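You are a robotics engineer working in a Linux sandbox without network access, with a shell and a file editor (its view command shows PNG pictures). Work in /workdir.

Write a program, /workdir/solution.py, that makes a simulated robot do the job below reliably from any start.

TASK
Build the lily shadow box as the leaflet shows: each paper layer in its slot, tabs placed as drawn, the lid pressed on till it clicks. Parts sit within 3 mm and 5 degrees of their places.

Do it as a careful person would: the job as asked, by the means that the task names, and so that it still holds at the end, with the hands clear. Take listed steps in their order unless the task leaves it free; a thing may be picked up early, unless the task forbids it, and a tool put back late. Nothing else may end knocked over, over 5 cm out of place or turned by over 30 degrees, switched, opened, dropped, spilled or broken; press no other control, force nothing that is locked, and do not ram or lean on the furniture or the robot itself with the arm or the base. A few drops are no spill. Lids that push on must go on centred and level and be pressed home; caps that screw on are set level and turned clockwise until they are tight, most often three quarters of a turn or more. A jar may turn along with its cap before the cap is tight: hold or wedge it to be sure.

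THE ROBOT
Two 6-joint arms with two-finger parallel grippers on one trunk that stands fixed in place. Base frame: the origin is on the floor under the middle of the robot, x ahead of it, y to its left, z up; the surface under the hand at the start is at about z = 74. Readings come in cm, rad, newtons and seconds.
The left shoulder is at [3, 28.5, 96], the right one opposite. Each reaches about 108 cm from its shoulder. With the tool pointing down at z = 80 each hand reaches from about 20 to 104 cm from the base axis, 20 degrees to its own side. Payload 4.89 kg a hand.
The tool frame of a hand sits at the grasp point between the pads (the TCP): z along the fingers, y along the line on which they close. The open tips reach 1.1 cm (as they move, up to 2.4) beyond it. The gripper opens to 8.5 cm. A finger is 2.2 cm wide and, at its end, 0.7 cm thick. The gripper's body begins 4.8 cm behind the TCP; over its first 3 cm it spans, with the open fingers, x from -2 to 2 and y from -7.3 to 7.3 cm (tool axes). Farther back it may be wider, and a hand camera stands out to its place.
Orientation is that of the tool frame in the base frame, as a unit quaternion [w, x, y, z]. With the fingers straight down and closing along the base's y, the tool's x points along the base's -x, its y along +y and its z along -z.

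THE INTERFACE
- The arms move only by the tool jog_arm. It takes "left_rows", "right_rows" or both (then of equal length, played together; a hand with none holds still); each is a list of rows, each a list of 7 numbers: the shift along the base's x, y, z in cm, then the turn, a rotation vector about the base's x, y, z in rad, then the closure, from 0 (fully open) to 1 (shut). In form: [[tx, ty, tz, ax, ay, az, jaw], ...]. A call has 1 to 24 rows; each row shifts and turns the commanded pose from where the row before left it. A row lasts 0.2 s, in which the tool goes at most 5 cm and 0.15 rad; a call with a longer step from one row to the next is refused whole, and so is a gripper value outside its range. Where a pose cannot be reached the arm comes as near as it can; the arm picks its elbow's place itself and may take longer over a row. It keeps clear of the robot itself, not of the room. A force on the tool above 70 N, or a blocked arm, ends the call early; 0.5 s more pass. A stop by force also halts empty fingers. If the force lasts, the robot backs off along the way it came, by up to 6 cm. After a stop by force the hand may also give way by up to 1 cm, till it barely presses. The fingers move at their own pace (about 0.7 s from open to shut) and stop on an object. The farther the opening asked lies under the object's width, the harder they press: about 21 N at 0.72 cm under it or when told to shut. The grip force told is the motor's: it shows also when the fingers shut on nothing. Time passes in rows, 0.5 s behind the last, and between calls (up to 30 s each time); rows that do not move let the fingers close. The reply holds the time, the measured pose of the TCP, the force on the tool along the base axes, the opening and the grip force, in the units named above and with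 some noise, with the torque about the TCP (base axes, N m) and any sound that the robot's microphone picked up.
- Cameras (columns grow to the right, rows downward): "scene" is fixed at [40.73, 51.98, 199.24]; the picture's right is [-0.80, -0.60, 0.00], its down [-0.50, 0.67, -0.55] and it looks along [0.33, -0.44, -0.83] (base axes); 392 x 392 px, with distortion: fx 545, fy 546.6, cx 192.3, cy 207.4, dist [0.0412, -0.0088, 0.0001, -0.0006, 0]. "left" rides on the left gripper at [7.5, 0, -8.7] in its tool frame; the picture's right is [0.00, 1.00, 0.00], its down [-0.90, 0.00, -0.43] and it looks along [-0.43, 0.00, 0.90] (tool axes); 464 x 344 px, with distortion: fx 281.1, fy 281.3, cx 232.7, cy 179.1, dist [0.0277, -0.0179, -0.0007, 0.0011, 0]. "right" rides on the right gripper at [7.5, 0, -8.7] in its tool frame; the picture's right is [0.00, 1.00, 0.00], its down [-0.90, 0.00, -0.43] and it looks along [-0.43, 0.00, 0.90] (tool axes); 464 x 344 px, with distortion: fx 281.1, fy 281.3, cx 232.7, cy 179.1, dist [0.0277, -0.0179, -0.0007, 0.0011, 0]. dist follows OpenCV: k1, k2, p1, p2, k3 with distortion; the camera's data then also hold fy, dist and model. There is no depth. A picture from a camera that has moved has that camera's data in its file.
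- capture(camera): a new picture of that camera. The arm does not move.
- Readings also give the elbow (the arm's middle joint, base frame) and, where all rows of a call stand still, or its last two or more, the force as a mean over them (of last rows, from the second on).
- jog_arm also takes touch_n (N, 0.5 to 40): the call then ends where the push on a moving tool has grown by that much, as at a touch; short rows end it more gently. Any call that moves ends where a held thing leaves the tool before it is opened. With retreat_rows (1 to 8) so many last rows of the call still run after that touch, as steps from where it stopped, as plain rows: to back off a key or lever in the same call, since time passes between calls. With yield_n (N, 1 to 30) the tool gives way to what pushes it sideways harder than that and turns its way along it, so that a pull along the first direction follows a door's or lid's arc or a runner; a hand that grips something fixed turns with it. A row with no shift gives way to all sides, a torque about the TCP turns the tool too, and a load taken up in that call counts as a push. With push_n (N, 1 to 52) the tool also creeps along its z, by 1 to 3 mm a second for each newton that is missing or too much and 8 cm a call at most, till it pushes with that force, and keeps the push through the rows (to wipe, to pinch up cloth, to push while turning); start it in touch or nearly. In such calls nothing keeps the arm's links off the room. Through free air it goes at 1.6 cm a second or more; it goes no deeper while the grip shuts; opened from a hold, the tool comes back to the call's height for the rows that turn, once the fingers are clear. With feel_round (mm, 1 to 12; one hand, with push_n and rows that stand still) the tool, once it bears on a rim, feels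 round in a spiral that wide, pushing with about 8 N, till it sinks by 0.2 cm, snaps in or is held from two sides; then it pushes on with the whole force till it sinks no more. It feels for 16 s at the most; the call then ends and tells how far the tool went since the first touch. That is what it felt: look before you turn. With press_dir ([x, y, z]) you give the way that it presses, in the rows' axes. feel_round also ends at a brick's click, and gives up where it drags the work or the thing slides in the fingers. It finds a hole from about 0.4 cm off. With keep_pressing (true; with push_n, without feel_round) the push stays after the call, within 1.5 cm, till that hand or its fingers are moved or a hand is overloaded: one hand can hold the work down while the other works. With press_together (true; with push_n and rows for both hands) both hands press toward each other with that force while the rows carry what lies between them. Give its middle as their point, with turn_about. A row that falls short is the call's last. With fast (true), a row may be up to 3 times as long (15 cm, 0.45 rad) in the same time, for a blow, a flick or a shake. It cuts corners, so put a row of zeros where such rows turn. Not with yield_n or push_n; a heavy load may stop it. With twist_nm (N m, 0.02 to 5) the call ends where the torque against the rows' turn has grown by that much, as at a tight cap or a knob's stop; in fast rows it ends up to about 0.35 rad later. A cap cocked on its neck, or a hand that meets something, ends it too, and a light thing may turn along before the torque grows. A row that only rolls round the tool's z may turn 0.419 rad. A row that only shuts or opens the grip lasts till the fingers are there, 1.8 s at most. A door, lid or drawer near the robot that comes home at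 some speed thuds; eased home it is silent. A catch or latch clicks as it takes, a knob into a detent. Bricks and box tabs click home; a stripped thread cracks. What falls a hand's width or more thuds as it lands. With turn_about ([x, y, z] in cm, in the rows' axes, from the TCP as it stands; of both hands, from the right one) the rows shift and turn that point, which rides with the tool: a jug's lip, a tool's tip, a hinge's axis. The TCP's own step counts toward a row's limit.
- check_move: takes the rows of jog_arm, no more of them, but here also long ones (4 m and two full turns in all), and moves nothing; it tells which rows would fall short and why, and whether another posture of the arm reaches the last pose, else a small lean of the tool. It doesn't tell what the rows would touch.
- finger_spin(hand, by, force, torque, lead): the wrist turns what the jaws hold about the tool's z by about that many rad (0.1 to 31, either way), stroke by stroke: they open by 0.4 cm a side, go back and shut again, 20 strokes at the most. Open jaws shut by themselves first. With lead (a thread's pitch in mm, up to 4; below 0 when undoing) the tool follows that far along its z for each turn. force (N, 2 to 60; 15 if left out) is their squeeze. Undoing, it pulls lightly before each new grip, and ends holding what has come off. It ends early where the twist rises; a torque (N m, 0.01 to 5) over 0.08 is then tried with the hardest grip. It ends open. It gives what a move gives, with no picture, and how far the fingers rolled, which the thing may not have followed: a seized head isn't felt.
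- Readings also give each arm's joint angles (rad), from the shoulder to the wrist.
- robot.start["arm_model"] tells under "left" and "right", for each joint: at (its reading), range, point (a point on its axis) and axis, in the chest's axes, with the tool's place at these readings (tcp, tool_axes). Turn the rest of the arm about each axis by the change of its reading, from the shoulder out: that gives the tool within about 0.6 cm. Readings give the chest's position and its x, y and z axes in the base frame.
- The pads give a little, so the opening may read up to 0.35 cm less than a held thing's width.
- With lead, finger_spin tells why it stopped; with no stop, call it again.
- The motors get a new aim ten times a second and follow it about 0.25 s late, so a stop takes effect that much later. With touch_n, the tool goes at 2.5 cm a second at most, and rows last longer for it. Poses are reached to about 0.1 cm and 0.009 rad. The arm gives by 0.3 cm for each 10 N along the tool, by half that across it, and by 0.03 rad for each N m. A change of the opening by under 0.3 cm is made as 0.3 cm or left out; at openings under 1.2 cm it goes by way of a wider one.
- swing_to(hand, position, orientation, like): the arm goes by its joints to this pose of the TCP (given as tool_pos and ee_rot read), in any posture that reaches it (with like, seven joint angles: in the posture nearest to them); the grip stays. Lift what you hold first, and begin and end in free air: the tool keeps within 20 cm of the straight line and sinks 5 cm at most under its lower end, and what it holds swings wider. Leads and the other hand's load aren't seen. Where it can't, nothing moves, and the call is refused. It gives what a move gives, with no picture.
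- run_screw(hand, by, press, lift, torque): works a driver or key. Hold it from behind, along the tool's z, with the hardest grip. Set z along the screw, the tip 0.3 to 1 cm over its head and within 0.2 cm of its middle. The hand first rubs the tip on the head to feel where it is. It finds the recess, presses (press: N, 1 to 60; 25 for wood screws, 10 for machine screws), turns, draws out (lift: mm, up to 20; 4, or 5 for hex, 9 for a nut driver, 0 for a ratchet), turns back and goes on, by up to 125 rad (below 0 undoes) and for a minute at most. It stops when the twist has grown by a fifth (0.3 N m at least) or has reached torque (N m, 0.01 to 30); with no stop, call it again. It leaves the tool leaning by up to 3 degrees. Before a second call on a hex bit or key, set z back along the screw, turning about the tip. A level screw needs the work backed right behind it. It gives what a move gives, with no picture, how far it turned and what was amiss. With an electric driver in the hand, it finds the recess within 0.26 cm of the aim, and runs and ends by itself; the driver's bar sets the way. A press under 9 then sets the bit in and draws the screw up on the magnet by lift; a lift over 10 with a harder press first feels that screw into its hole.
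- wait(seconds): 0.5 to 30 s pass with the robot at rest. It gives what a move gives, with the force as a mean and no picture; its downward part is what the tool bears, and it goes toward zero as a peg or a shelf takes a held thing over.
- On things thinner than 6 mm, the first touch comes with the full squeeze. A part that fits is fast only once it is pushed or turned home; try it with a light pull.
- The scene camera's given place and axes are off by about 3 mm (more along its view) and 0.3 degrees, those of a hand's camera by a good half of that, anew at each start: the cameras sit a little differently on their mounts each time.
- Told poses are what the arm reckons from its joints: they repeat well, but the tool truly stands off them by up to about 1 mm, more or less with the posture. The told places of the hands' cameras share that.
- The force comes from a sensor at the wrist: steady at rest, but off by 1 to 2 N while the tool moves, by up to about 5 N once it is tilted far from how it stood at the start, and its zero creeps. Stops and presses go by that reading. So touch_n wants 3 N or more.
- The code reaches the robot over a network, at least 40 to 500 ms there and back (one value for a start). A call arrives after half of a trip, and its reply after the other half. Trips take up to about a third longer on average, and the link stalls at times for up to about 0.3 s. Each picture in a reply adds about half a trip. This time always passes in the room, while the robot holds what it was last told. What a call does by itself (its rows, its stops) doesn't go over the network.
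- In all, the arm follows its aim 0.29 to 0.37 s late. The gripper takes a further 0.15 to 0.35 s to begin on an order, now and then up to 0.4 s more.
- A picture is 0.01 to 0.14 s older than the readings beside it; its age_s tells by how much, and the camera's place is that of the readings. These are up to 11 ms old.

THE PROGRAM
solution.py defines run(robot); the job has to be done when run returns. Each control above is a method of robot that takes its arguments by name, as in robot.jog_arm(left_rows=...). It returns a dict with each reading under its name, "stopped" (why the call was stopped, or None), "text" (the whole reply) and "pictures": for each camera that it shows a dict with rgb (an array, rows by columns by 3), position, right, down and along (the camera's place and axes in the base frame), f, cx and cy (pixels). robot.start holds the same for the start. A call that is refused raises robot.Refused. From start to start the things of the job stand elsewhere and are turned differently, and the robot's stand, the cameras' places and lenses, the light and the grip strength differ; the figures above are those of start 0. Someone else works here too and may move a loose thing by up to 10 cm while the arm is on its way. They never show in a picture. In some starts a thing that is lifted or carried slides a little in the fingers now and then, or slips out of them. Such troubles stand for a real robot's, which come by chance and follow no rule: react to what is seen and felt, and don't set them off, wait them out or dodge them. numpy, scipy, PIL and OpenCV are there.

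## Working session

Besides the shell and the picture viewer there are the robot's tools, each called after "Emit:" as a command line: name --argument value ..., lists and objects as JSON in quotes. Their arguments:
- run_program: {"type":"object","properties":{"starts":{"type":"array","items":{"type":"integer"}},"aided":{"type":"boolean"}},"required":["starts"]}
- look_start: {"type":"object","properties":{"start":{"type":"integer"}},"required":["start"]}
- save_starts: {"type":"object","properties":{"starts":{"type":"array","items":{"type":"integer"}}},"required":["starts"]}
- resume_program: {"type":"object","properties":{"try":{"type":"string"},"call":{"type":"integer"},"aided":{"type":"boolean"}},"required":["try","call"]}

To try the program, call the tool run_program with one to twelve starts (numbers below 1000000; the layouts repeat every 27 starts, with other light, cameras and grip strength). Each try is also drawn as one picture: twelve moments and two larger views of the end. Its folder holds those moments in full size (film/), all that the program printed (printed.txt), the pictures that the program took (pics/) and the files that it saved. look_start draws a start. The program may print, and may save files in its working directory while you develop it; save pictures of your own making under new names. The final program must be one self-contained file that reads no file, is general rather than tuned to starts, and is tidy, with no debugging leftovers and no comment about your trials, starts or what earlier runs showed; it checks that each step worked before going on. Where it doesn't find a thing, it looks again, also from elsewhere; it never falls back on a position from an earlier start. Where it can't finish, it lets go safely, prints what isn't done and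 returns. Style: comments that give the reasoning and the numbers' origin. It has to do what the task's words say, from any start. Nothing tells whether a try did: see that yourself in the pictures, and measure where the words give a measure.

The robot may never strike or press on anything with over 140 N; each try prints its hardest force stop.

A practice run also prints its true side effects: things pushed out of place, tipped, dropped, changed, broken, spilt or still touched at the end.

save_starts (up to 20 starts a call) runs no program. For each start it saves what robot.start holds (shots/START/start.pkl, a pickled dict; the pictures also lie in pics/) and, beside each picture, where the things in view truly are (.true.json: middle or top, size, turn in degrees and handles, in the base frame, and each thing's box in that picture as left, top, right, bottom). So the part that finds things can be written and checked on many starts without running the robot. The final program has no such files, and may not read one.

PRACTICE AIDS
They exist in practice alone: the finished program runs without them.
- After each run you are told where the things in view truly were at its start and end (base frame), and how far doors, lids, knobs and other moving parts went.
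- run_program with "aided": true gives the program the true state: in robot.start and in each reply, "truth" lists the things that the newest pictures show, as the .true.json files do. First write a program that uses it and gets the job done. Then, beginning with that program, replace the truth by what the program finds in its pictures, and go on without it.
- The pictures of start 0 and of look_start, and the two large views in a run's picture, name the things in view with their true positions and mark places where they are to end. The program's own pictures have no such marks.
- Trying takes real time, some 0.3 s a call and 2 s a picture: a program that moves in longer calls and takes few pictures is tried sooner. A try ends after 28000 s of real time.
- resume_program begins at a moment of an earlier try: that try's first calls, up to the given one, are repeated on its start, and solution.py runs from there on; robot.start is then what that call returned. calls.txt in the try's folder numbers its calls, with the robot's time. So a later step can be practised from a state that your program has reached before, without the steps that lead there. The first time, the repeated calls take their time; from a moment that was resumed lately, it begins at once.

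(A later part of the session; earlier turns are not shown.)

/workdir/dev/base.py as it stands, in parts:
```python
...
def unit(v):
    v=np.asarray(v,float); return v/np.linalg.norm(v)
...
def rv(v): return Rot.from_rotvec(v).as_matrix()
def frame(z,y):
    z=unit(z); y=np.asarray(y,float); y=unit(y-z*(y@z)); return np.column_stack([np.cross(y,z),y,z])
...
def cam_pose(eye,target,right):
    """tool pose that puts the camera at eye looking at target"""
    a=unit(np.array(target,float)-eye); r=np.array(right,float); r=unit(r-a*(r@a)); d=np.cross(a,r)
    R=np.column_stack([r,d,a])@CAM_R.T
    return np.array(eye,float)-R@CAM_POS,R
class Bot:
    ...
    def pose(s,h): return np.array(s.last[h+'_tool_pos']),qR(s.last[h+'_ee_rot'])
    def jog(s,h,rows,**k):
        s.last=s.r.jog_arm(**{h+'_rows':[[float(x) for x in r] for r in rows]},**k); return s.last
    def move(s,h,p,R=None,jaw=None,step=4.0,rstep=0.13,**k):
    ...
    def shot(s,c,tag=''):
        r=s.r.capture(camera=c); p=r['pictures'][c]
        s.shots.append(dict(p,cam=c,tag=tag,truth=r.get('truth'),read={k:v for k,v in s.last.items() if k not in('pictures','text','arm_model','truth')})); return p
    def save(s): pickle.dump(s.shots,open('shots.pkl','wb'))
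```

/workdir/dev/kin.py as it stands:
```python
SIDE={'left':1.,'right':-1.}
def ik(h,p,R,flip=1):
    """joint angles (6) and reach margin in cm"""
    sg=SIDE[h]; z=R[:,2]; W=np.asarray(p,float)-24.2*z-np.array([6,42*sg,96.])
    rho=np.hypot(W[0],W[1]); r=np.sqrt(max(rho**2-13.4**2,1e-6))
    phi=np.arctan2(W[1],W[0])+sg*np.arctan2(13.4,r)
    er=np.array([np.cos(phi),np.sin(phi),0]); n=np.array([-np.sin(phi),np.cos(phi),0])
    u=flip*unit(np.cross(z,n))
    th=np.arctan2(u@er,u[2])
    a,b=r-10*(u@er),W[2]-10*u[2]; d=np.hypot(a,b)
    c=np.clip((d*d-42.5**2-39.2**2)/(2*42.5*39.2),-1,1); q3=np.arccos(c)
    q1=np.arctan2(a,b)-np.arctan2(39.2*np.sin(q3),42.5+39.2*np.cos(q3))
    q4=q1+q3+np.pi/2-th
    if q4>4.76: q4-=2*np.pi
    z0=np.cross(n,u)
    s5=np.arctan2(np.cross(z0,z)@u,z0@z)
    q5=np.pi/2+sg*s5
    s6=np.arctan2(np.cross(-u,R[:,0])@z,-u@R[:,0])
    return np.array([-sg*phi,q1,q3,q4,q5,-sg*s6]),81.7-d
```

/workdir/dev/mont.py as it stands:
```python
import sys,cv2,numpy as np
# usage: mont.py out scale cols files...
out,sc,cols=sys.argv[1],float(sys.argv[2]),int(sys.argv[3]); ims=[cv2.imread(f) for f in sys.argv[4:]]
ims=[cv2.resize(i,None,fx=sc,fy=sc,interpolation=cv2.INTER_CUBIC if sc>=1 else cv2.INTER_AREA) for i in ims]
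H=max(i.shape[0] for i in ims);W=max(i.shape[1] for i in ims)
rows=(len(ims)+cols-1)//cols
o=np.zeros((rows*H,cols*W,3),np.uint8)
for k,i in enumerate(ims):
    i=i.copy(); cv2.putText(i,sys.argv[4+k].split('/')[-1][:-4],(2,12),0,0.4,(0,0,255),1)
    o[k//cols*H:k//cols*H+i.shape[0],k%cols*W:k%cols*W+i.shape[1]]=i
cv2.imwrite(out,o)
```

View /workdir/view/a.png

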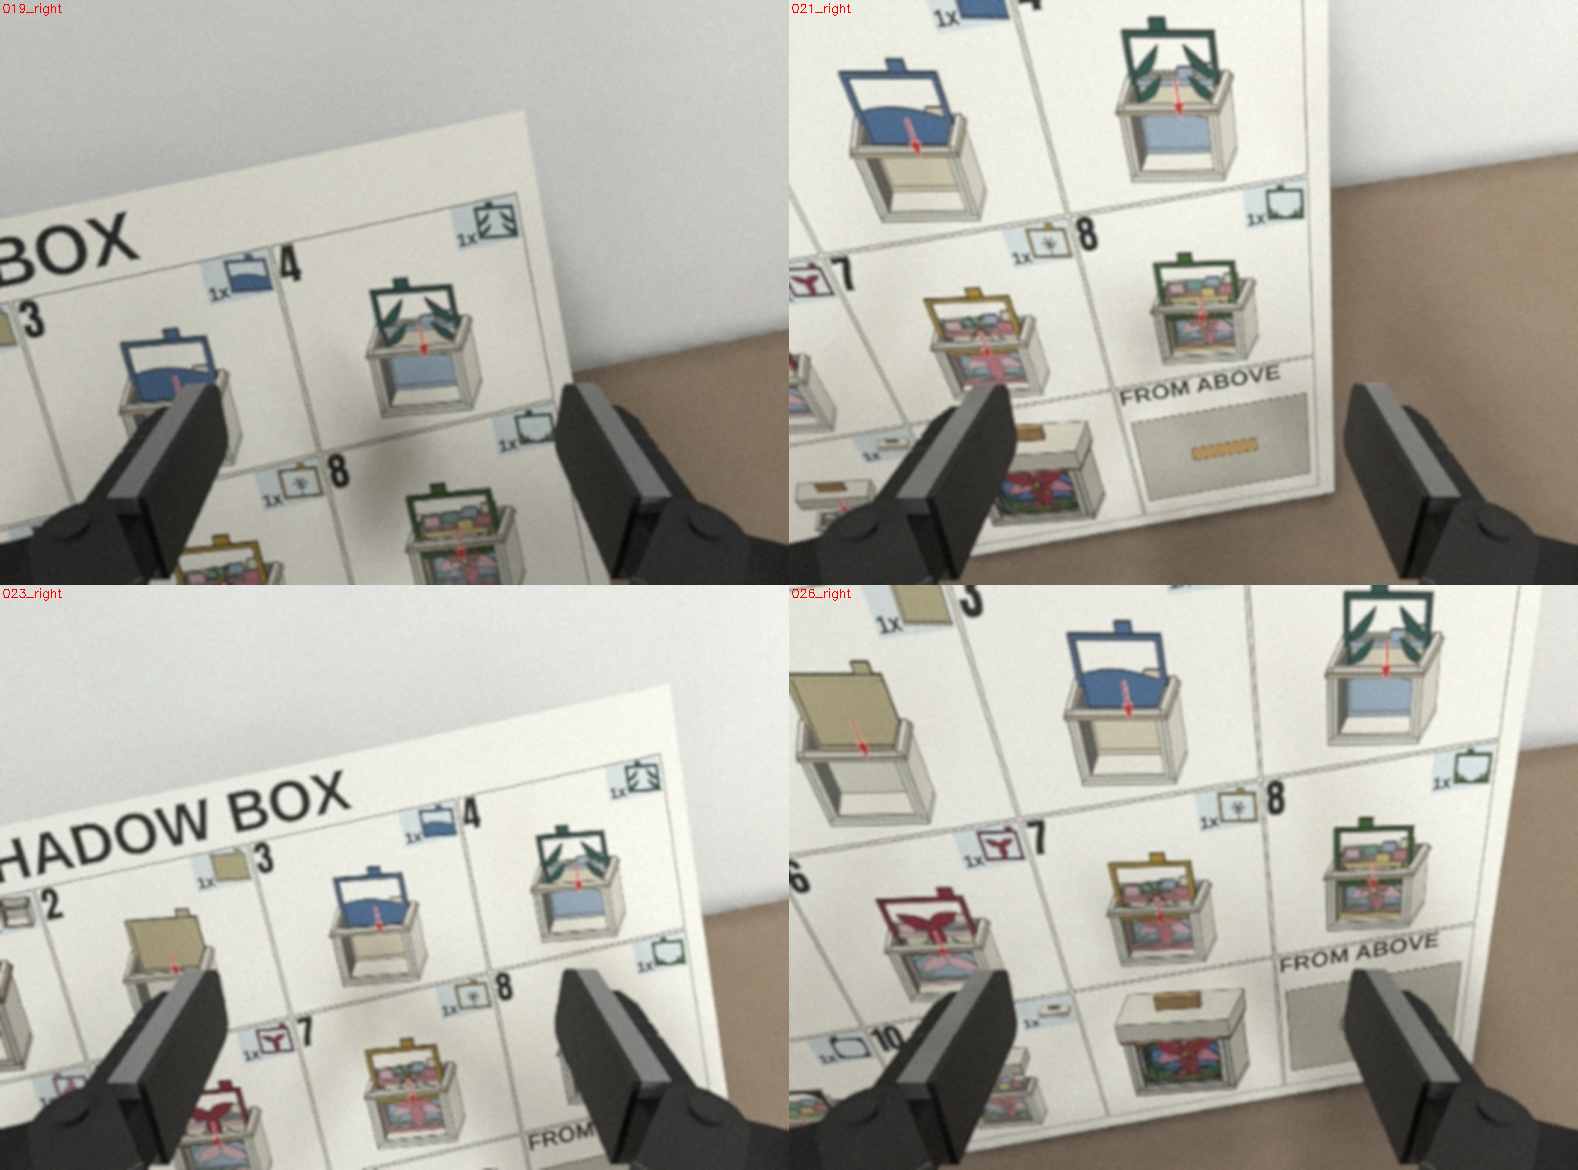

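```bash
cd /workdir; cat >> dev/kin.py <<'E'
def fk(h,q):
    sg=SIDE[h]; phi=-sg*q[0]
    er=np.array([np.cos(phi),np.sin(phi),0]); n=np.array([-np.sin(phi),np.cos(phi),0]); ez=np.array([0,0,1.])
    d=lambda a: np.sin(a)*er+np.cos(a)*ez
    u=d(q[1]+q[2]+np.pi/2-q[3])
    W=np.array([6,42*sg,96.])+42.5*d(q[1])+39.2*d(q[1]+q[2])+10*u-sg*13.4*n
    z=rv(u*sg*(q[4]-np.pi/2))@np.cross(n,u)
    x=rv(-z*sg*q[5])@(-u)
    return W+24.2*z,np.column_stack([x,np.cross(z,x),z])
def travel(b,h,p,R):
    q0=np.delete(b.last[h+'_joint angles'],2); q1,m=ik(h,p,R)
    if m<0 or abs(q1[5])>3.05: print('UNREACHABLE',h,p,q1,m); return False
    n=1
    while True:
        P=[fk(h,q0+(q1-q0)*i/n) for i in range(n+1)]; P[0]=b.pose(h)
        rows=[list(P[i+1][0]-P[i][0])+list(Rot.from_matrix(P[i+1][1]@P[i][1].T).as_rotvec())+[b.jaw[h]] for i in range(n)]
        a=np.array(rows)
        if np.linalg.norm(a[:,:3],axis=1).max()<4.5 and np.linalg.norm(a[:,3:6],axis=1).max()<0.14: break
        n+=1
    for i in range(0,n,24):
        b.jog(h,rows[i:i+24])
        if b.last['stopped']: print('stopped',b.last['stopped']); break
    print(h,'travel',p,b.pose(h)[0]-p,q1,'%.1f'%m,np.array(b.last[h+'_joint angles']),'minz %.1f'%min(x[0][2] for x in P))
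    return True
E
cat > dev/e1.py <<'E'
def run(robot):
    b=Bot(robot)
    h='left'; s=1
    b.move(h,[60,25*s,118])
    first=True
    for y in (16,8):
          for eye,tg in [([99,y,106],[115,y,91]),([97,y,103],[108,y,83])]:
            eye=np.array(eye,float)
            for k in range(20):
                p,R=cam_pose(eye,tg,[0.,-1,0.25*s])
                q,m=ik(h,p,R)
                if m>1 : break
                eye+=0.7*unit(eye-tg)
            if first: travel(b,h,p+[-8,0,8],R); first=False
            b.move(h,p,R); b.shot(h)
    b.move(h,[75,35,115]); travel(b,h,np.array([60,35,112]),frame([0,0,-1],[0,1,0]))
    h='right'
    b.move(h,[65,-20,112])
    c=np.array([85.3,-9.5,86.8])
    for eye,tg,rt in [(c+[0,0,17],c,[0,1,0]),(c+[-8,0,15],c+[3,0,-2],[0,1,0]),(c+[-14,0,14],c+[0,0,0],[0,1,0]),(c+[0,-10,15],c,[-1,0,0]),(c+[0,10,15],c+[0,0,-2],[1,0,0])]:
        p,R=cam_pose(eye,tg,rt)
        if travel(b,h,p,R): b.shot(h)
    b.save()
E
cat dev/base.py dev/kin.py dev/e1.py > solution.py; cat > dev/t1.py <<'E'
exec(open('solution.py').read())
for h in SIDE:
    q=np.array([.3,.8,.7,2.,1.2,-1.]); print(ik(h,*fk(h,q)))
c=np.array([85.3,-9.5,86.8]);h='right'
for eye,tg,rt in [(c+[0,0,17],c,[0,1,0]),(c+[-8,0,15],c+[3,0,-2],[0,1,0]),(c+[-14,0,14],c+[0,0,0],[0,1,0]),(c+[0,-10,15],c,[-1,0,0]),(c+[0,10,15],c+[0,0,-2],[1,0,0])]:
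  for s in (1,-1):
    p,R=cam_pose(eye,tg,s*np.array(rt)); print(p,R[:,2],*ik(h,p,R))
E
python dev/t1.py
```

```text
(array([ 0.3,  0.8,  0.7,  2. ,  1.2, -1. ]), np.float64(4.9449078690415575))
(array([ 0.3,  0.8,  0.7,  2. ,  1.2, -1. ]), np.float64(4.9449078690415575))
[88.317 -9.5   92.717] [-0.431  0.    -0.902] [0.2   1.318 0.    0.88  1.485 0.181] -9.498576048152998
[82.283 -9.5   92.717] [ 0.431  0.    -0.902] [ 0.275  0.721  1.314  2.466  1.688 -2.892] 16.968128243563157
[85.854 -9.5   94.134] [ 0.128  0.    -0.992] [0.239 0.908 0.798 1.831 1.601 0.237] 6.403302584466957
[80.788 -9.5   90.856] [ 0.852  0.    -0.523] [ 0.327  0.817  1.623  3.436  1.848 -2.966] 25.402731036746474
[81.27  -9.5   95.096] [ 0.333  0.    -0.943] [0.27  0.698 1.235 2.261 1.66  0.255] 15.051776018943954
[77.004 -9.5   90.83 ] [ 0.943  0.    -0.333] [ 0.361  0.88   1.718  3.808  1.91  -3.017] 28.284301449788302
[ 85.3   -10.842  94.252] [ 0.     0.142 -0.99 ] [ 0.176  0.924  0.741  1.69   1.431 -1.393] 5.532060179685942
[ 85.3   -15.862  90.905] [ 0.     0.859 -0.512] [-0.102  0.902  1.128  1.86   0.546  1.373] 12.62907889351753
[85.3   -7.72  93.776] [ 0.    -0.086 -0.996] [0.276 1.058 0.481 1.515 1.654 1.847] 2.3485430442875526
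[85.3   -2.519 90.717] [ 0.    -0.829 -0.559] [ 0.509  1.416  0.     0.79   2.381 -0.787] -9.54531729808221
```

```bash
cd /workdir; python - <<'E'
s=open('dev/e1.py').read()
i=s.index("    for eye,tg,rt in [(c")
s=s[:i]+'''    for eye,tg,rt in [(c+[-8,0,17],c+[3,0,-2],[0,1,0]),(c+[-14,0,16],c+[0,0,0],[0,1,0]),(c+[0,-10,17],c,[-1,0,0]),(c+[0,-2,19],c,[-1,0,0]),(c+[0,10,17],c+[0,0,-2],[1,0,0])]:
        p,R=cam_pose(eye,tg,rt)
        if travel(b,h,p,R): b.shot(h)
    c=np.array([68.2,-13,78])
    for eye,tg,rt in [(c+[-10,0,24],c,[0,1,0])]:
        p,R=cam_pose(eye,tg,rt)
        if travel(b,h,p,R): b.shot(h)
    c=np.array([73.4,-35.3,82])
    for eye,tg,rt in [(c+[-20,5,22],c,[0.27,1,0]),(c+[0,0,26],c+[8,-2,0],[0.27,1,0])]:
        p,R=cam_pose(eye,tg,rt)
        if travel(b,h,p,R): b.shot(h)
    b.save()
'''
open('dev/e1.py','w').write(s)
E
cat dev/base.py dev/kin.py dev/e1.py > solution.py
```

```text
(no output)
```

Emit:
run_program --starts '[0]' --aided true

```text
start 0: the program ran to its end; ended at 48 s after 28 calls; force stops 0; side effects: none; picture: runs/006_start0/film.png
truly, at the start (base frame, cm): shadow box middle [85.3, -9.5, 80.4], turned -177.0 degrees; black paper layer middle [79.2, -37.0, 81.6], turned -106.0 degrees; green paper layer middle [76.6, 7.6, 81.6], turned -85.0 degrees; yellow paper layer middle [90.7, -40.4, 81.6], turned -106.0 degrees; red paper layer middle [65.0, 6.5, 81.6], turned -85.0 degrees; pink paper layer middle [84.9, -38.7, 81.6], turned -106.0 degrees; teal paper layer middle [82.5, 8.1, 81.6], turned -85.0 degrees; blue paper layer middle [71.0, 7.1, 81.6], turned -85.0 degrees; cream paper layer middle [73.4, -35.3, 81.6], turned -106.0 degrees; shadow box lid middle [68.2, -13.0, 76.9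], turned -69.0 degrees; slotted rack middle [81.8, -37.7, 75.1], turned -106.0 degrees; slotted rack middle [73.8, 7.3, 75.1], turned -85.0 degrees
truly, at the end (base frame, cm): shadow box middle [85.3, -9.5, 80.4], turned -177.0 degrees; black paper layer middle [79.2, -37.0, 81.6], turned -106.0 degrees; green paper layer middle [76.6, 7.6, 81.6], turned -85.0 degrees; yellow paper layer middle [90.7, -40.4, 81.6], turned -106.0 degrees; red paper layer middle [65.0, 6.5, 81.6], turned -85.0 degrees; pink paper layer middle [84.9, -38.7, 81.6], turned -106.0 degrees; teal paper layer middle [82.5, 8.1, 81.6], turned -85.0 degrees; blue paper layer middle [71.0, 7.1, 81.6], turned -85.0 degrees; cream paper layer middle [73.4, -35.3, 81.6], turned -106.0 degrees; shadow box lid middle [68.2, -13.0, 76.9], turned -69.0 degrees; slotted rack middle [81.8, -37.7, 75.1], turned -106.0 degrees
left move [ 60  25 118] err [ 0.07 -0.03 -0.05] 0.002 [0.066 0.143 0.    1.321 1.464 1.569 0.065] [-0.4 -1.  -0.4]
left travel [ 97.056  15.459 104.255] [-0.086  0.031  0.035] [ 0.213  0.955  1.101  3.302  1.85  -2.911] 12.1 [ 0.211  0.953  0.     1.107  3.306  1.847 -2.908] minz 104.3
left move [105.056  15.459  96.255] err [-0.006 -0.029 -0.065] 0.004 [ 0.192  1.267  0.     0.684  3.197  1.833 -2.92 ] [ 1.  -1.6  2.7]
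left move [99.717 15.639 91.845] err [0.063 0.031 0.025] 0.005 [ 0.187  1.075  0.     0.983  2.993  1.773 -2.923] [ 1.  -1.8  2.5]
left move [105.056   7.459  96.255] err [-0.016 -0.009  0.025] 0.008 [ 0.288  1.393  0.     0.408  3.032  1.922 -2.885] [ 0.6 -0.8  3.1]
left move [99.717  7.639 91.845] err [ 0.003 -0.009  0.025] 0.012 [ 0.284  1.157  0.     0.817  2.901  1.848 -2.862] [ 0.3 -1.3  1.7]
left move [ 75  35 115] err [ 0.56 -0.83 -0.6 ] 0.021 [-0.086  0.19   0.     1.843  2.99   1.553 -3.061] [ 0.4 -1.2  2. ]
left travel [ 60  35 112] [-0.07 -0.02 -0.01] [-0.12   0.086  1.54   1.626  1.571 -0.12 ] 23.0 [-0.12   0.08   0.     1.548  1.635  1.569 -0.119] minz 110.9
right move [ 65 -20 112] err [ 0.02  0.04 -0.07] 0.004 [0.145 0.295 0.    1.288 1.583 1.574 0.145] [ 0.  -0.1  0. ]
right travel [85.464 -9.5   95.72 ] [-0.034 -0.01   0.05 ] [0.237 0.924 0.711 1.712 1.589 0.236] 5.1 [0.236 0.923 0.    0.71  1.71  1.587 0.237] minz 95.7
right travel [80.869 -9.5   96.445] [ 0.111 -0.03   0.025] [0.266 0.698 1.168 2.13  1.642 0.256] 13.5 [0.265 0.7   0.    1.166 2.131 1.642 0.258] minz 95.8
right travel [ 85.3   -11.28   95.776] [-0.08   0.    -0.056] [ 0.187  0.93   0.683  1.629  1.486 -1.383] 4.7 [ 0.187  0.93   0.     0.686  1.628  1.487 -1.382] minz 95.8
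UNREACHABLE right [85.3   -7.34  95.093] [ 0.345  1.287  0.     1.168  1.891 -1.206] -0.7577396145850486
right travel [85.3   -7.332 95.397] [ 0.02  -0.028  0.043] [0.267 1.045 0.466 1.501 1.608 1.838] 2.2 [0.267 1.044 0.    0.466 1.501 1.609 1.834] minz 95.4
right travel [ 65.247 -13.     92.93 ] [-0.037 -0.03   0.04 ] [0.246 0.488 1.502 1.94  1.558 0.246] 21.9 [0.248 0.487 0.    1.504 1.943 1.562 0.25 ] minz 92.9
right travel [ 62.877 -32.712  97.975] [-0.027 -0.068 -0.035] [-0.05   0.139  1.968  2.41   1.624  0.198] 36.4 [-0.052  0.138  0.     1.972  2.419  1.62   0.197] minz 93.0
right travel [ 79.427 -36.862  98.347] [ 0.013  0.072 -0.097] [-0.121  0.683  1.024  1.57   1.546  0.138] 10.5 [-0.12   0.688  0.     1.016  1.56   1.546  0.14 ] minz 97.9
```

```bash
cd /workdir; python dev/mont.py view/a.png 1.5 2 $(ls runs/006_start0/pics/*_left.png | tail -4); python dev/mont.py view/b.png 1.5 2 $(ls runs/006_start0/pics/*_right.png | tail -7|head -4);  python dev/mont.py view/c.png 1.5 2 $(ls runs/006_start0/pics/*_right.png | tail -3)
```

```text
(no output)
```

View /workdir/view/a.png

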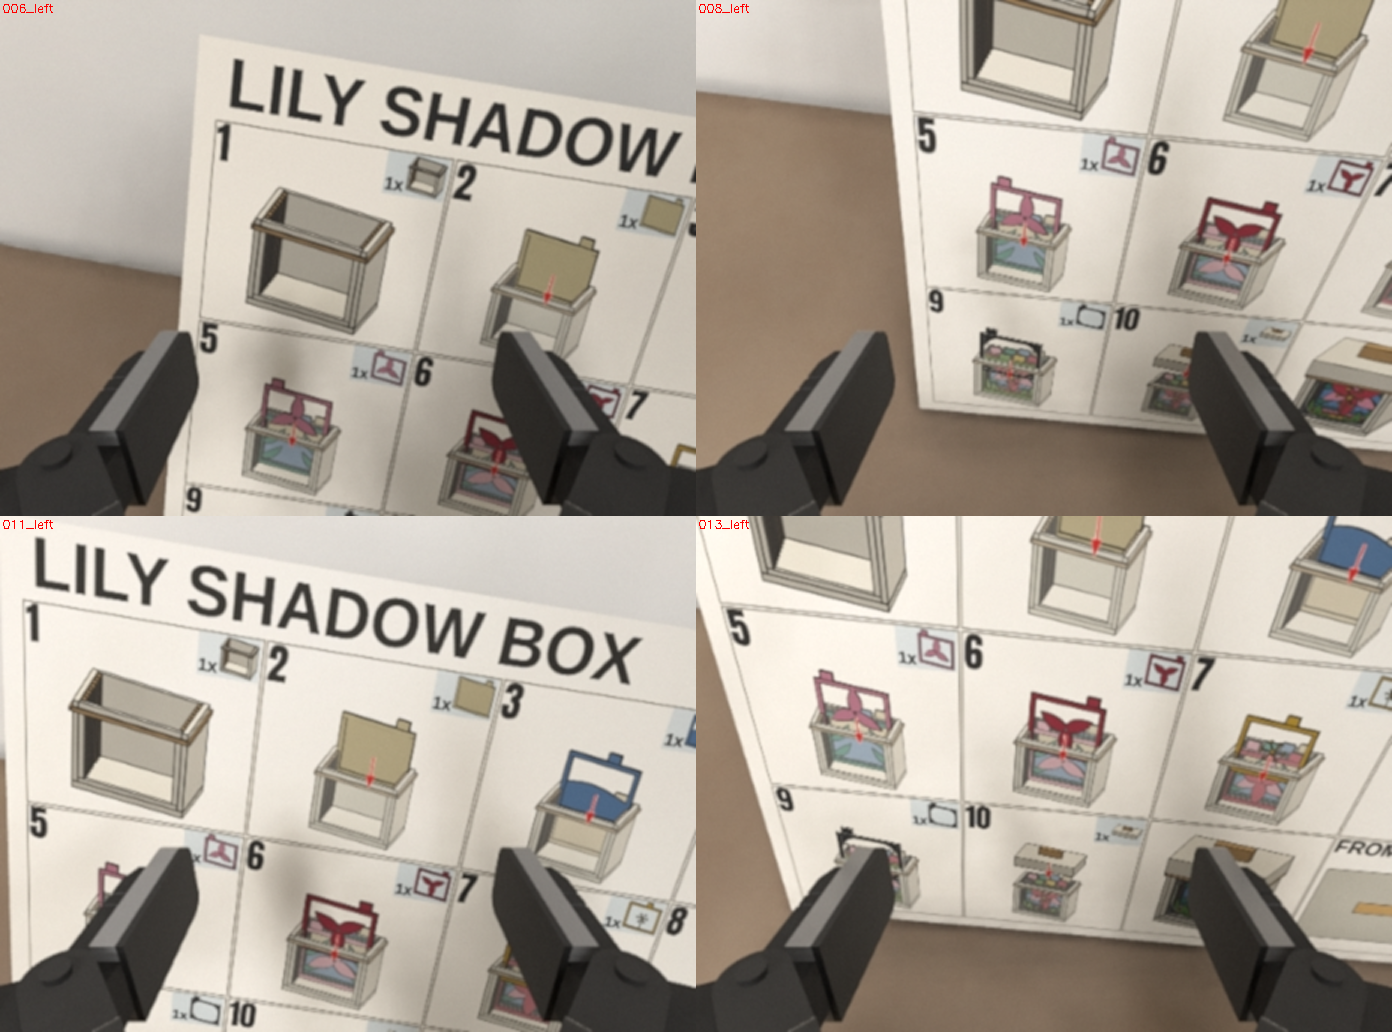

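View /workdir/view/b.png

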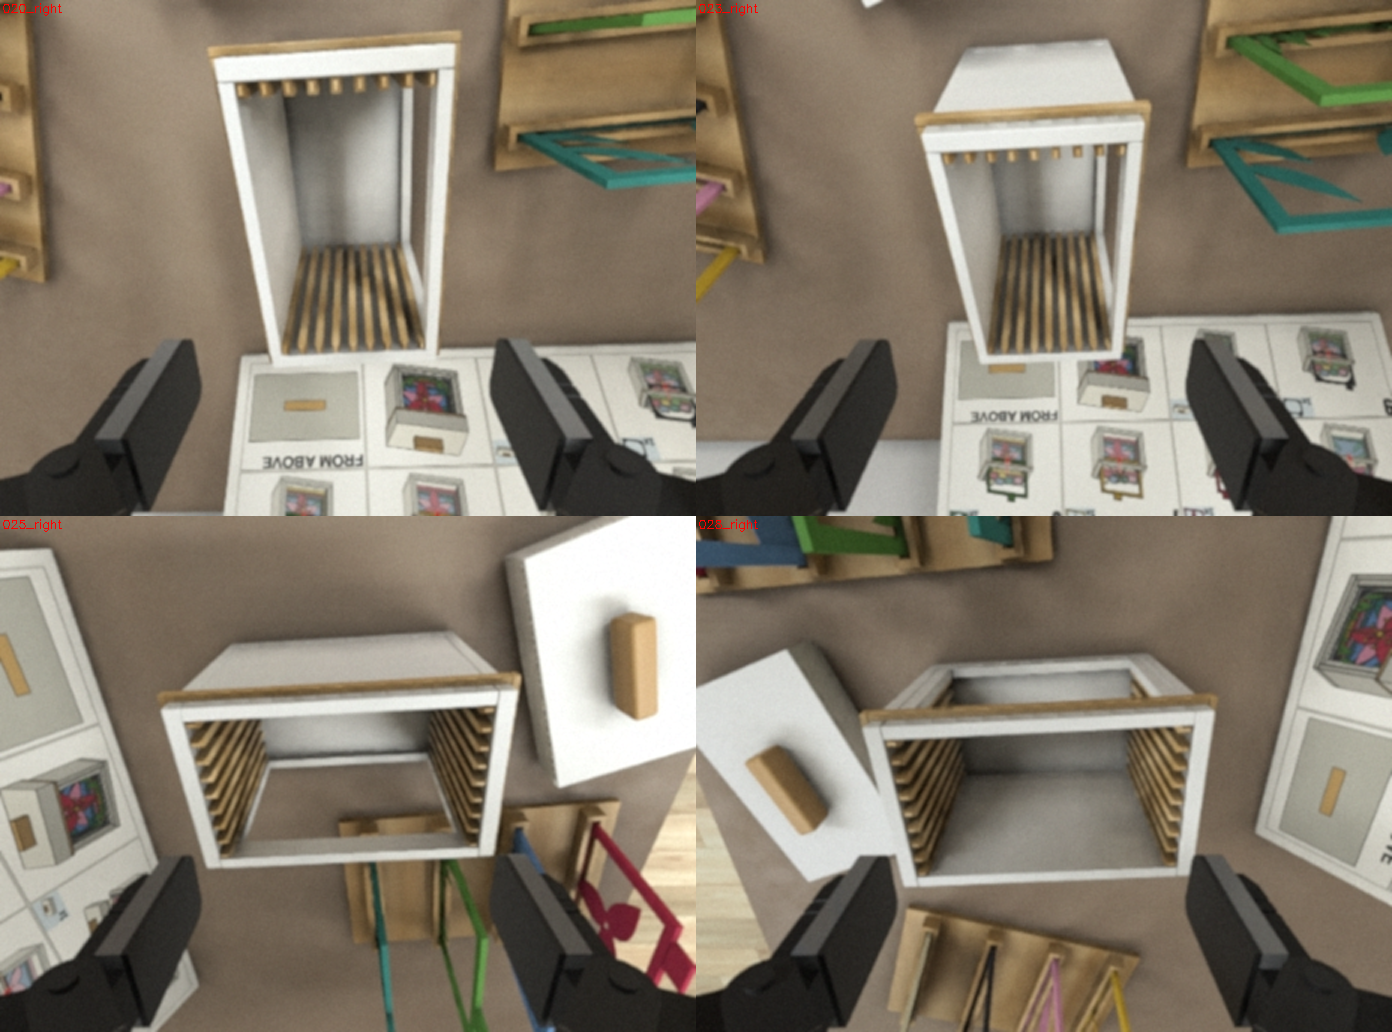

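View /workdir/view/c.png

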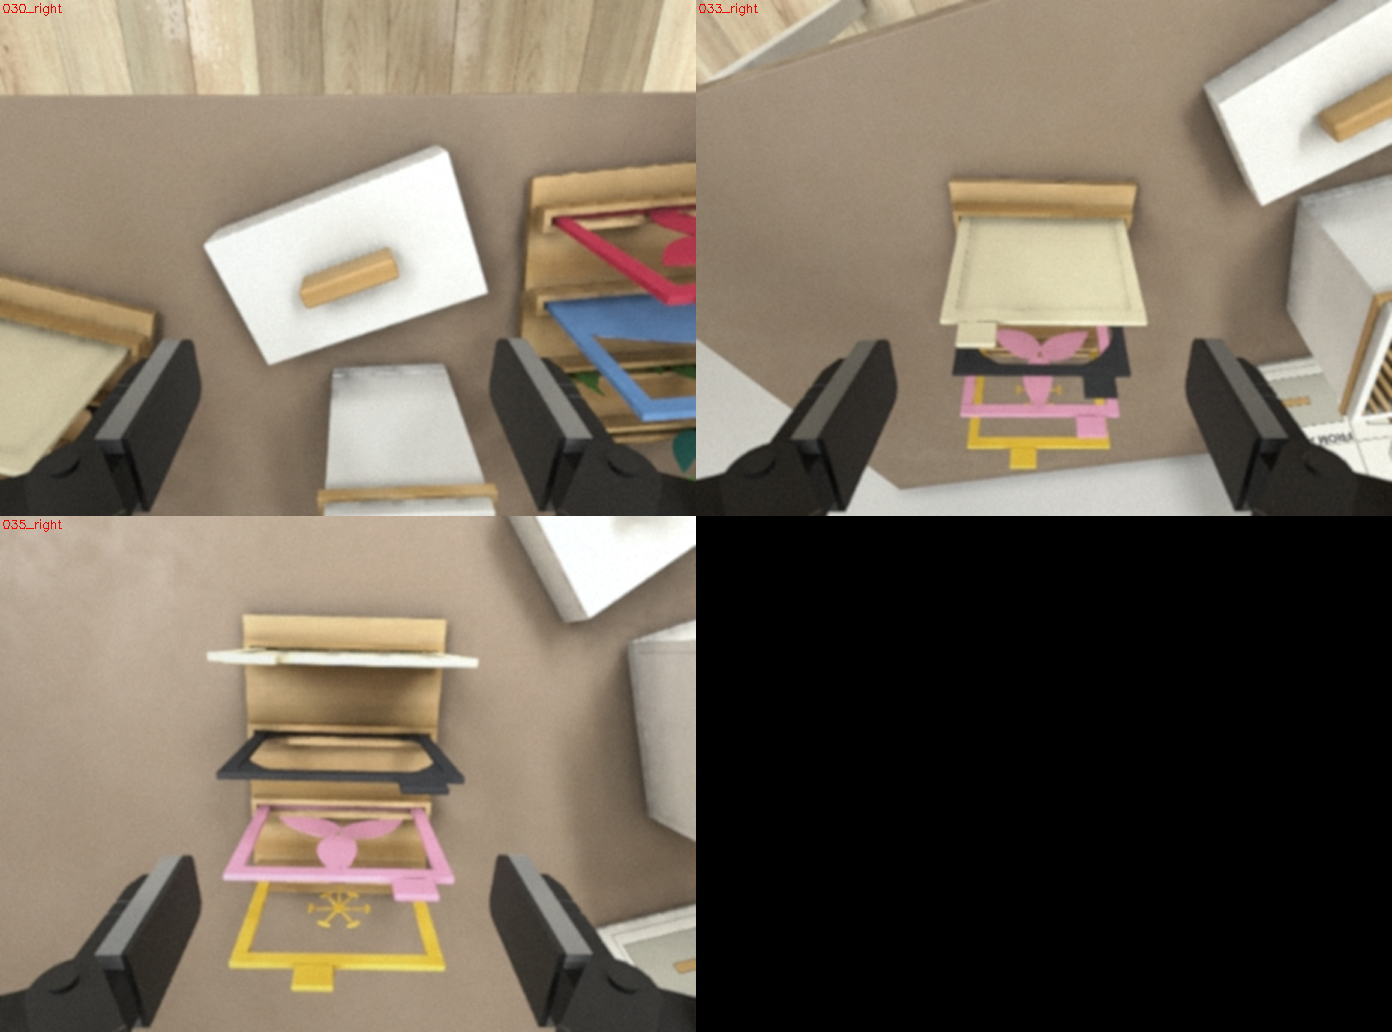

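```bash
cd /workdir; cat > dev/vis0.py <<'E'
def project(c,P):
    P=np.asarray(P,float)-c['position']; z=P@c['along']; x=P@c['right']/z; y=P@c['down']/z
    k1,k2,p1,p2,k3=c['dist']; r2=x*x+y*y; k=1+k1*r2+k2*r2*r2
    return np.stack([c['cx']+c['f']*(x*k+2*p1*x*y+p2*(r2+2*x*x)),c['cy']+c['fy']*(y*k+p1*(r2+2*y*y)+2*p2*x*y)],-1)
def rect(c,o,ex,ey,xr,yr,s=30,grid=True):
    X,Y=np.meshgrid(np.arange(xr[0]*s,xr[1]*s+1)/s,np.arange(yr[1]*s,yr[0]*s-1,-1)/s)
    uv=project(c,np.array(o)+X[...,None]*ex+Y[...,None]*ey).astype(np.float32)
    im=cv2.remap(np.ascontiguousarray(c['rgb']),uv[...,0],uv[...,1],cv2.INTER_CUBIC)[...,::-1].copy()
    if grid:
        for x in range(int(np.ceil(xr[0])),int(xr[1])+1):
            for y in range(int(np.ceil(yr[0])),int(yr[1])+1):
                p=(int((x-xr[0])*s),int((yr[1]-y)*s)); cv2.circle(im,p,1 if x and y else 2,(0,0,255),-1)
    return im
def axes(yaw):
    a=np.radians(yaw); return np.array([np.cos(a),np.sin(a),0]),np.array([-np.sin(a),np.cos(a),0]),np.array([0,0,1.])
E
cat > dev/t2.py <<'E'
exec(open('dev/base.py').read()); exec(open('dev/vis0.py').read())
S=pickle.load(open('runs/006_start0/shots.pkl','rb'))
ex,ey,ez=axes(-177)
ims=[rect(c,[85.3,-9.5,86.8],ex,ey,(-9,9),(-6,6),40) for c in S[4:8]]
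cv2.imwrite('view/a.png',np.vstack([np.hstack(ims[:2]),np.hstack(ims[2:])]))
E
python dev/t2.py
```

```text
(no output)
```

View /workdir/view/a.png

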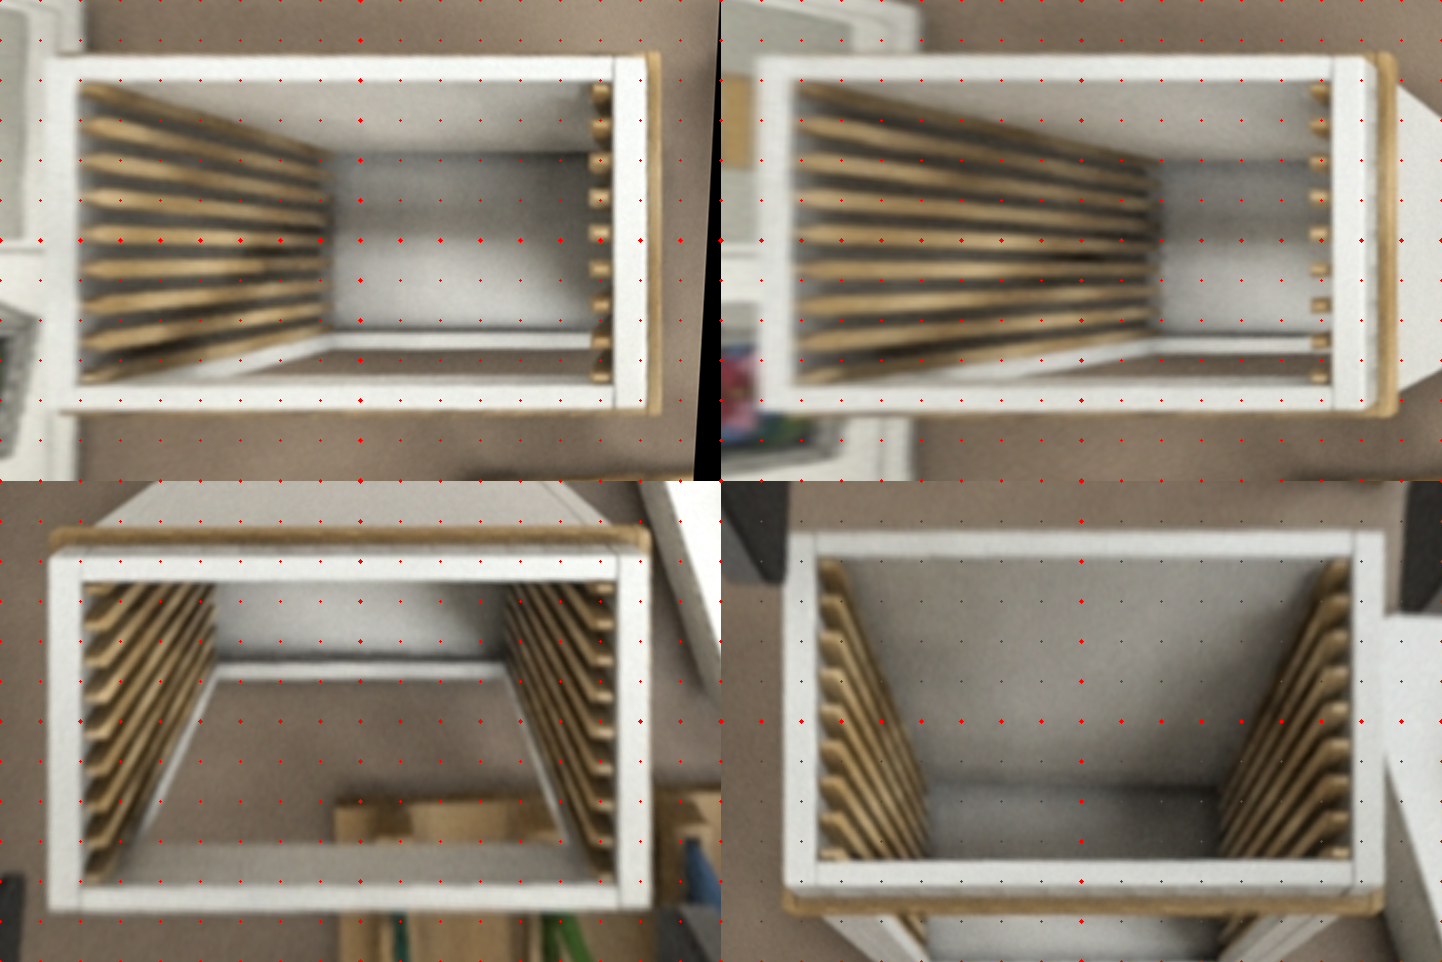

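```bash
cd /workdir; cat > dev/e2.py <<'E'
def T(b,n): return [t for t in b.truth if t['name']==n]
def grip(b,h,j):
    b.jaw[h]=j; b.jog(h,[[0,0,0,0,0,0,j]]); b.jog(h,[[0,0,0,0,0,0,j]]*3); print('grip',b.last[h+'_grip_width'],b.last[h+'_grasp_force'],b.last[h+'_contact_force'])
def run(robot):
    b=Bot(robot); b.truth=robot.start['truth']
    h='right'
    ex,ey,ez=axes(-177); c=np.array([85.3,-9.5,86.8])
    b.move('left',[50,35,112])
    p=c+ey*4.2+ez*(-3+2.3)
    R=frame([0,0,-1],-ey)
    b.jaw[h]=0.62
    travel(b,h,p+[0,0,6],R); b.shot(h)
    b.move(h,p,R,step=1); grip(b,h,1); b.shot(h)
    b.move(h,p+[0,0,2],R,step=.5); b.last=robot.wait(seconds=1); print(b.last['right_contact_force'],b.last['right_moment']); b.shot(h); b.shot('scene')
    R2=rv([0,0,0.7])@R; p2=p+[1,-6,0]
    b.move(h,p2+[0,0,2],R2,step=1,rstep=.05); b.move(h,p2,R2,step=.5,touch_n=5); grip(b,h,.62); b.move(h,p2+[0,0,8]); b.shot(h)
    print(T(b,'shadow box'),[t for t in b.shots[-1]['truth'] if t['name']=='shadow box'])
    b.move(h,[60,-30,112])
    # rack
    h='left'; ex,ey,ez=axes(-85); c=np.array([73.8,7.3,74])
    z=unit(ex*np.sin(0.9)-ez*np.cos(0.9))
    tip=c-ey*2.9-ex*6.0+ez*1.9
    R=frame(z,ey); p=tip-2.3*z
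    q,m=ik(h,p,R); print(q,m)
    if abs(q[5])>2.9 or R[2,0]<0: R=frame(z,-ey)
    b.jaw[h]=0.6
    travel(b,h,p-z*16,R); b.shot(h); b.move(h,p-5*z,R,step=1,touch_n=5); b.shot(h);b.move(h,p,R,step=1,touch_n=5); grip(b,h,1); b.shot(h); b.shot('scene')
    b.move(h,p+[0,7,0],R,step=.5,touch_n=15); b.shot('scene'); grip(b,h,.6); b.move(h,b.pose(h)[0]-16*z)
    b.save()
E
cat dev/base.py dev/kin.py dev/vis0.py dev/e2.py > solution.py
```

```text
(no output)
```

Emit:
run_program --starts '[0]' --aided true

```text
start 0: the program ran to its end; ended at 54 s after 32 calls; force stops 0; side effects: none; picture: runs/007_start0/film.png
truly, at the start (base frame, cm): shadow box middle [85.3, -9.5, 80.4], turned -177.0 degrees; black paper layer middle [79.2, -37.0, 81.6], turned -106.0 degrees; green paper layer middle [76.6, 7.6, 81.6], turned -85.0 degrees; yellow paper layer middle [90.7, -40.4, 81.6], turned -106.0 degrees; red paper layer middle [65.0, 6.5, 81.6], turned -85.0 degrees; pink paper layer middle [84.9, -38.7, 81.6], turned -106.0 degrees; teal paper layer middle [82.5, 8.1, 81.6], turned -85.0 degrees; blue paper layer middle [71.0, 7.1, 81.6], turned -85.0 degrees; cream paper layer middle [73.4, -35.3, 81.6], turned -106.0 degrees; shadow box lid middle [68.2, -13.0, 76.9], turned -69.0 degrees; slotted rack middle [81.8, -37.7, 75.1], turned -106.0 degrees; slotted rack middle [73.8, 7.3, 75.1], turned -85.0 degrees
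truly, at the end (base frame, cm): shadow box middle [83.8, -16.6, 80.4], turned -137.0 degrees; black paper layer middle [79.2, -37.0, 81.6], turned -106.0 degrees; green paper layer middle [76.6, 14.5, 81.6], turned -85.0 degrees; yellow paper layer middle [90.7, -40.4, 81.6], turned -106.0 degrees; red paper layer middle [65.0, 13.5, 81.6], turned -85.0 degrees; pink paper layer middle [84.9, -38.7, 81.6], turned -106.0 degrees; teal paper layer middle [82.5, 15.0, 81.6], turned -85.0 degrees; blue paper layer middle [71.2, 14.1, 81.6], turned -85.0 degrees; cream paper layer middle [73.4, -35.3, 81.6], turned -106.0 degrees; shadow box lid middle [68.2, -13.0, 76.9], turned -70.0 degrees; slotted rack middle [73.9, 14.3, 75.1], turned -85.0 degrees; slotted rack middle [81.8, -37.7, 75.1], turned -106.0 degrees
left move [ 50  35 112] err [-0.05 -0.03 -0.08] 0.004 [-0.15  -0.159  0.     1.777  1.616  1.567 -0.15 ] [ 0.1 -0.7 -0.5]
right travel [ 85.52  -13.694  92.1  ] [-0.01  -0.016 -0.05 ] [0.183 0.944 0.746 1.689 1.571 0.13 ] 5.6 [0.183 0.946 0.    0.742 1.686 1.576 0.133] minz 92.1
right move [ 85.52  -13.694  86.1  ] err [-0.04  -0.016  0.07 ] 0.004 [0.182 0.976 0.    0.841 1.82  1.571 0.131] [0.2 0.1 0.3]
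grip 0.91 20.2 [0.1, -0.9, 0.4]
right move [ 85.52  -13.694  88.1  ] err [ 0.    -0.006 -0.09 ] 0.004 [0.183 0.967 0.    0.808 1.775 1.574 0.133] [-0.1  0.4 -4.9]
[-0.4, 0.2, -5.0] [-0.16, -0.06, -0.01]
right move [ 86.52  -19.694  88.1  ] err [0.12  0.014 0.09 ] 0.001 [ 0.11   0.941  0.     0.853  1.794  1.571 -0.642] [-0.2  0.7 -3.8]
stopped stopped in row 5 (right hand): the force on the tool changed by as much as was asked; the commanded pose now lies on the row's line, as far along as the tool got
right move [ 86.52  -19.694  86.1  ] err [0.04  0.044 0.2  ] 0.002 [ 0.108  0.953  0.     0.878  1.831  1.569 -0.642] [-0.2 -0.1 -3.1]
grip 3.29 0.0 [0.1, 0.2, 0.2]
right move [ 86.52  -19.694  94.1  ] err [ 0.01  -0.036  0.02 ] 0.000 [ 0.108  0.906  0.     0.764  1.67   1.569 -0.642] [-0.3  0.  -0.7]
[{'name': 'shadow box', 'centre': [85.3, -9.5, 80.4], 'size': [15.7, 9.5, 12.8], 'yaw': -177.0, 'tilt': 0, 'foot_top_z': [74.0, 86.8]}] [{'name': 'shadow box', 'centre': [83.8, -16.6, 80.4], 'size': [15.7, 9.5, 12.8], 'yaw': -137.0, 'tilt': 0, 'foot_top_z': [74.0, 86.8]}]
right move [ 60 -30 112] err [-0.04 -0.02 -0.01] 0.003 [-0.026  0.105  0.     1.52   1.627  1.569 -0.778] [-0.2 -0.1 -0.1]
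[-0.082  0.807  1.769  2.583  0.671 -1.562] 29.880216368651247
left travel [69.139 27.305 87.275] [0.021 0.015 0.005] [-0.287  0.555  1.789  2.099  0.696  1.256] 30.5 [-0.286  0.555  0.     1.785  2.093  0.7    1.255] minz 87.3
left move [69.89  18.721 80.438] err [-0.05  -0.101 -0.008] 0.006 [-0.145  0.719  0.     1.801  2.456  0.67   1.484] [-0.7  0.7 -0.6]
left move [70.231 14.819 77.33 ] err [-0.021  0.021  0.03 ] 0.006 [-0.084  0.806  0.     1.775  2.594  0.67   1.585] [-1.1  0.5 -0.5]
grip 1.48 21.0 [-0.9, 0.7, -1.2]
left move [70.231 21.819 77.33 ] err [-0.001 -0.039  0.01 ] 0.005 [-0.195  0.773  0.     1.789  2.429  0.674  1.4  ] [-1.1 -1.9  0.1]
grip 3.44 0.1 [-1.1, 0.3, -0.9]
left move [69.148 34.386 87.276] err [-0.008 -0.006  0.004] 0.002 [-0.396  0.557  0.     1.744  1.939  0.731  1.101] [-1.1 -0.2 -0.9]
```

View /workdir/runs/007_start0/film.png

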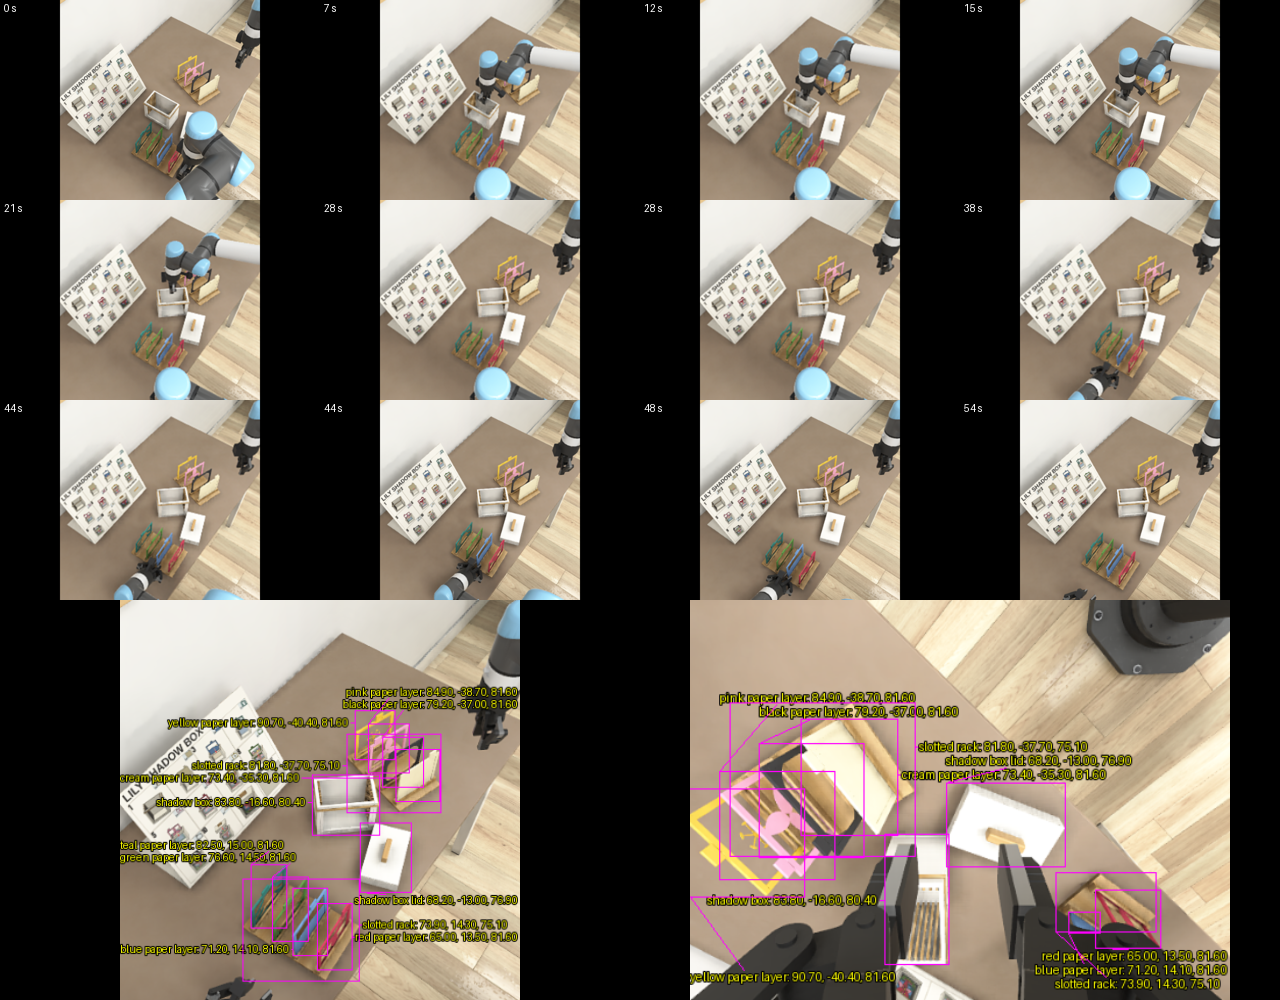

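```bash
cd /workdir; cat > dev/t2.py <<'E'
exec(open('dev/base.py').read()); exec(open('dev/vis0.py').read())
S=pickle.load(open('runs/006_start0/shots.pkl','rb'))
ex,ey,ez=axes(-106)
ims=[rect(S[9],[73.4,-35.3,74],ex,ez,(-8,8),(0,15.5),30),rect(S[10],[90.7,-40.4,74],ex,ez,(-8,8),(0,15.5),30),rect(S[10],[84.9,-38.7,74],ex,ez,(-8,8),(0,15.5),30)]
a=np.hstack(ims)
b=rect(S[10],[81.8,-37.7,76.2],ey,-ex,(-13,13),(-9,9),26)
ex,ey,ez=axes(-69)
c=rect(S[8],[68.2,-13,77.8],ex,ey,(-9,9),(-6,6),39)
o=np.zeros((a.shape[0]+b.shape[0],a.shape[1],3),np.uint8); o[:a.shape[0]]=a; o[a.shape[0]:,:b.shape[1]]=b; o[a.shape[0]:,b.shape[1]:b.shape[1]+c.shape[1]]=c
cv2.imwrite('view/a.png',o)
E
python dev/t2.py
```

```text
(no output)
```

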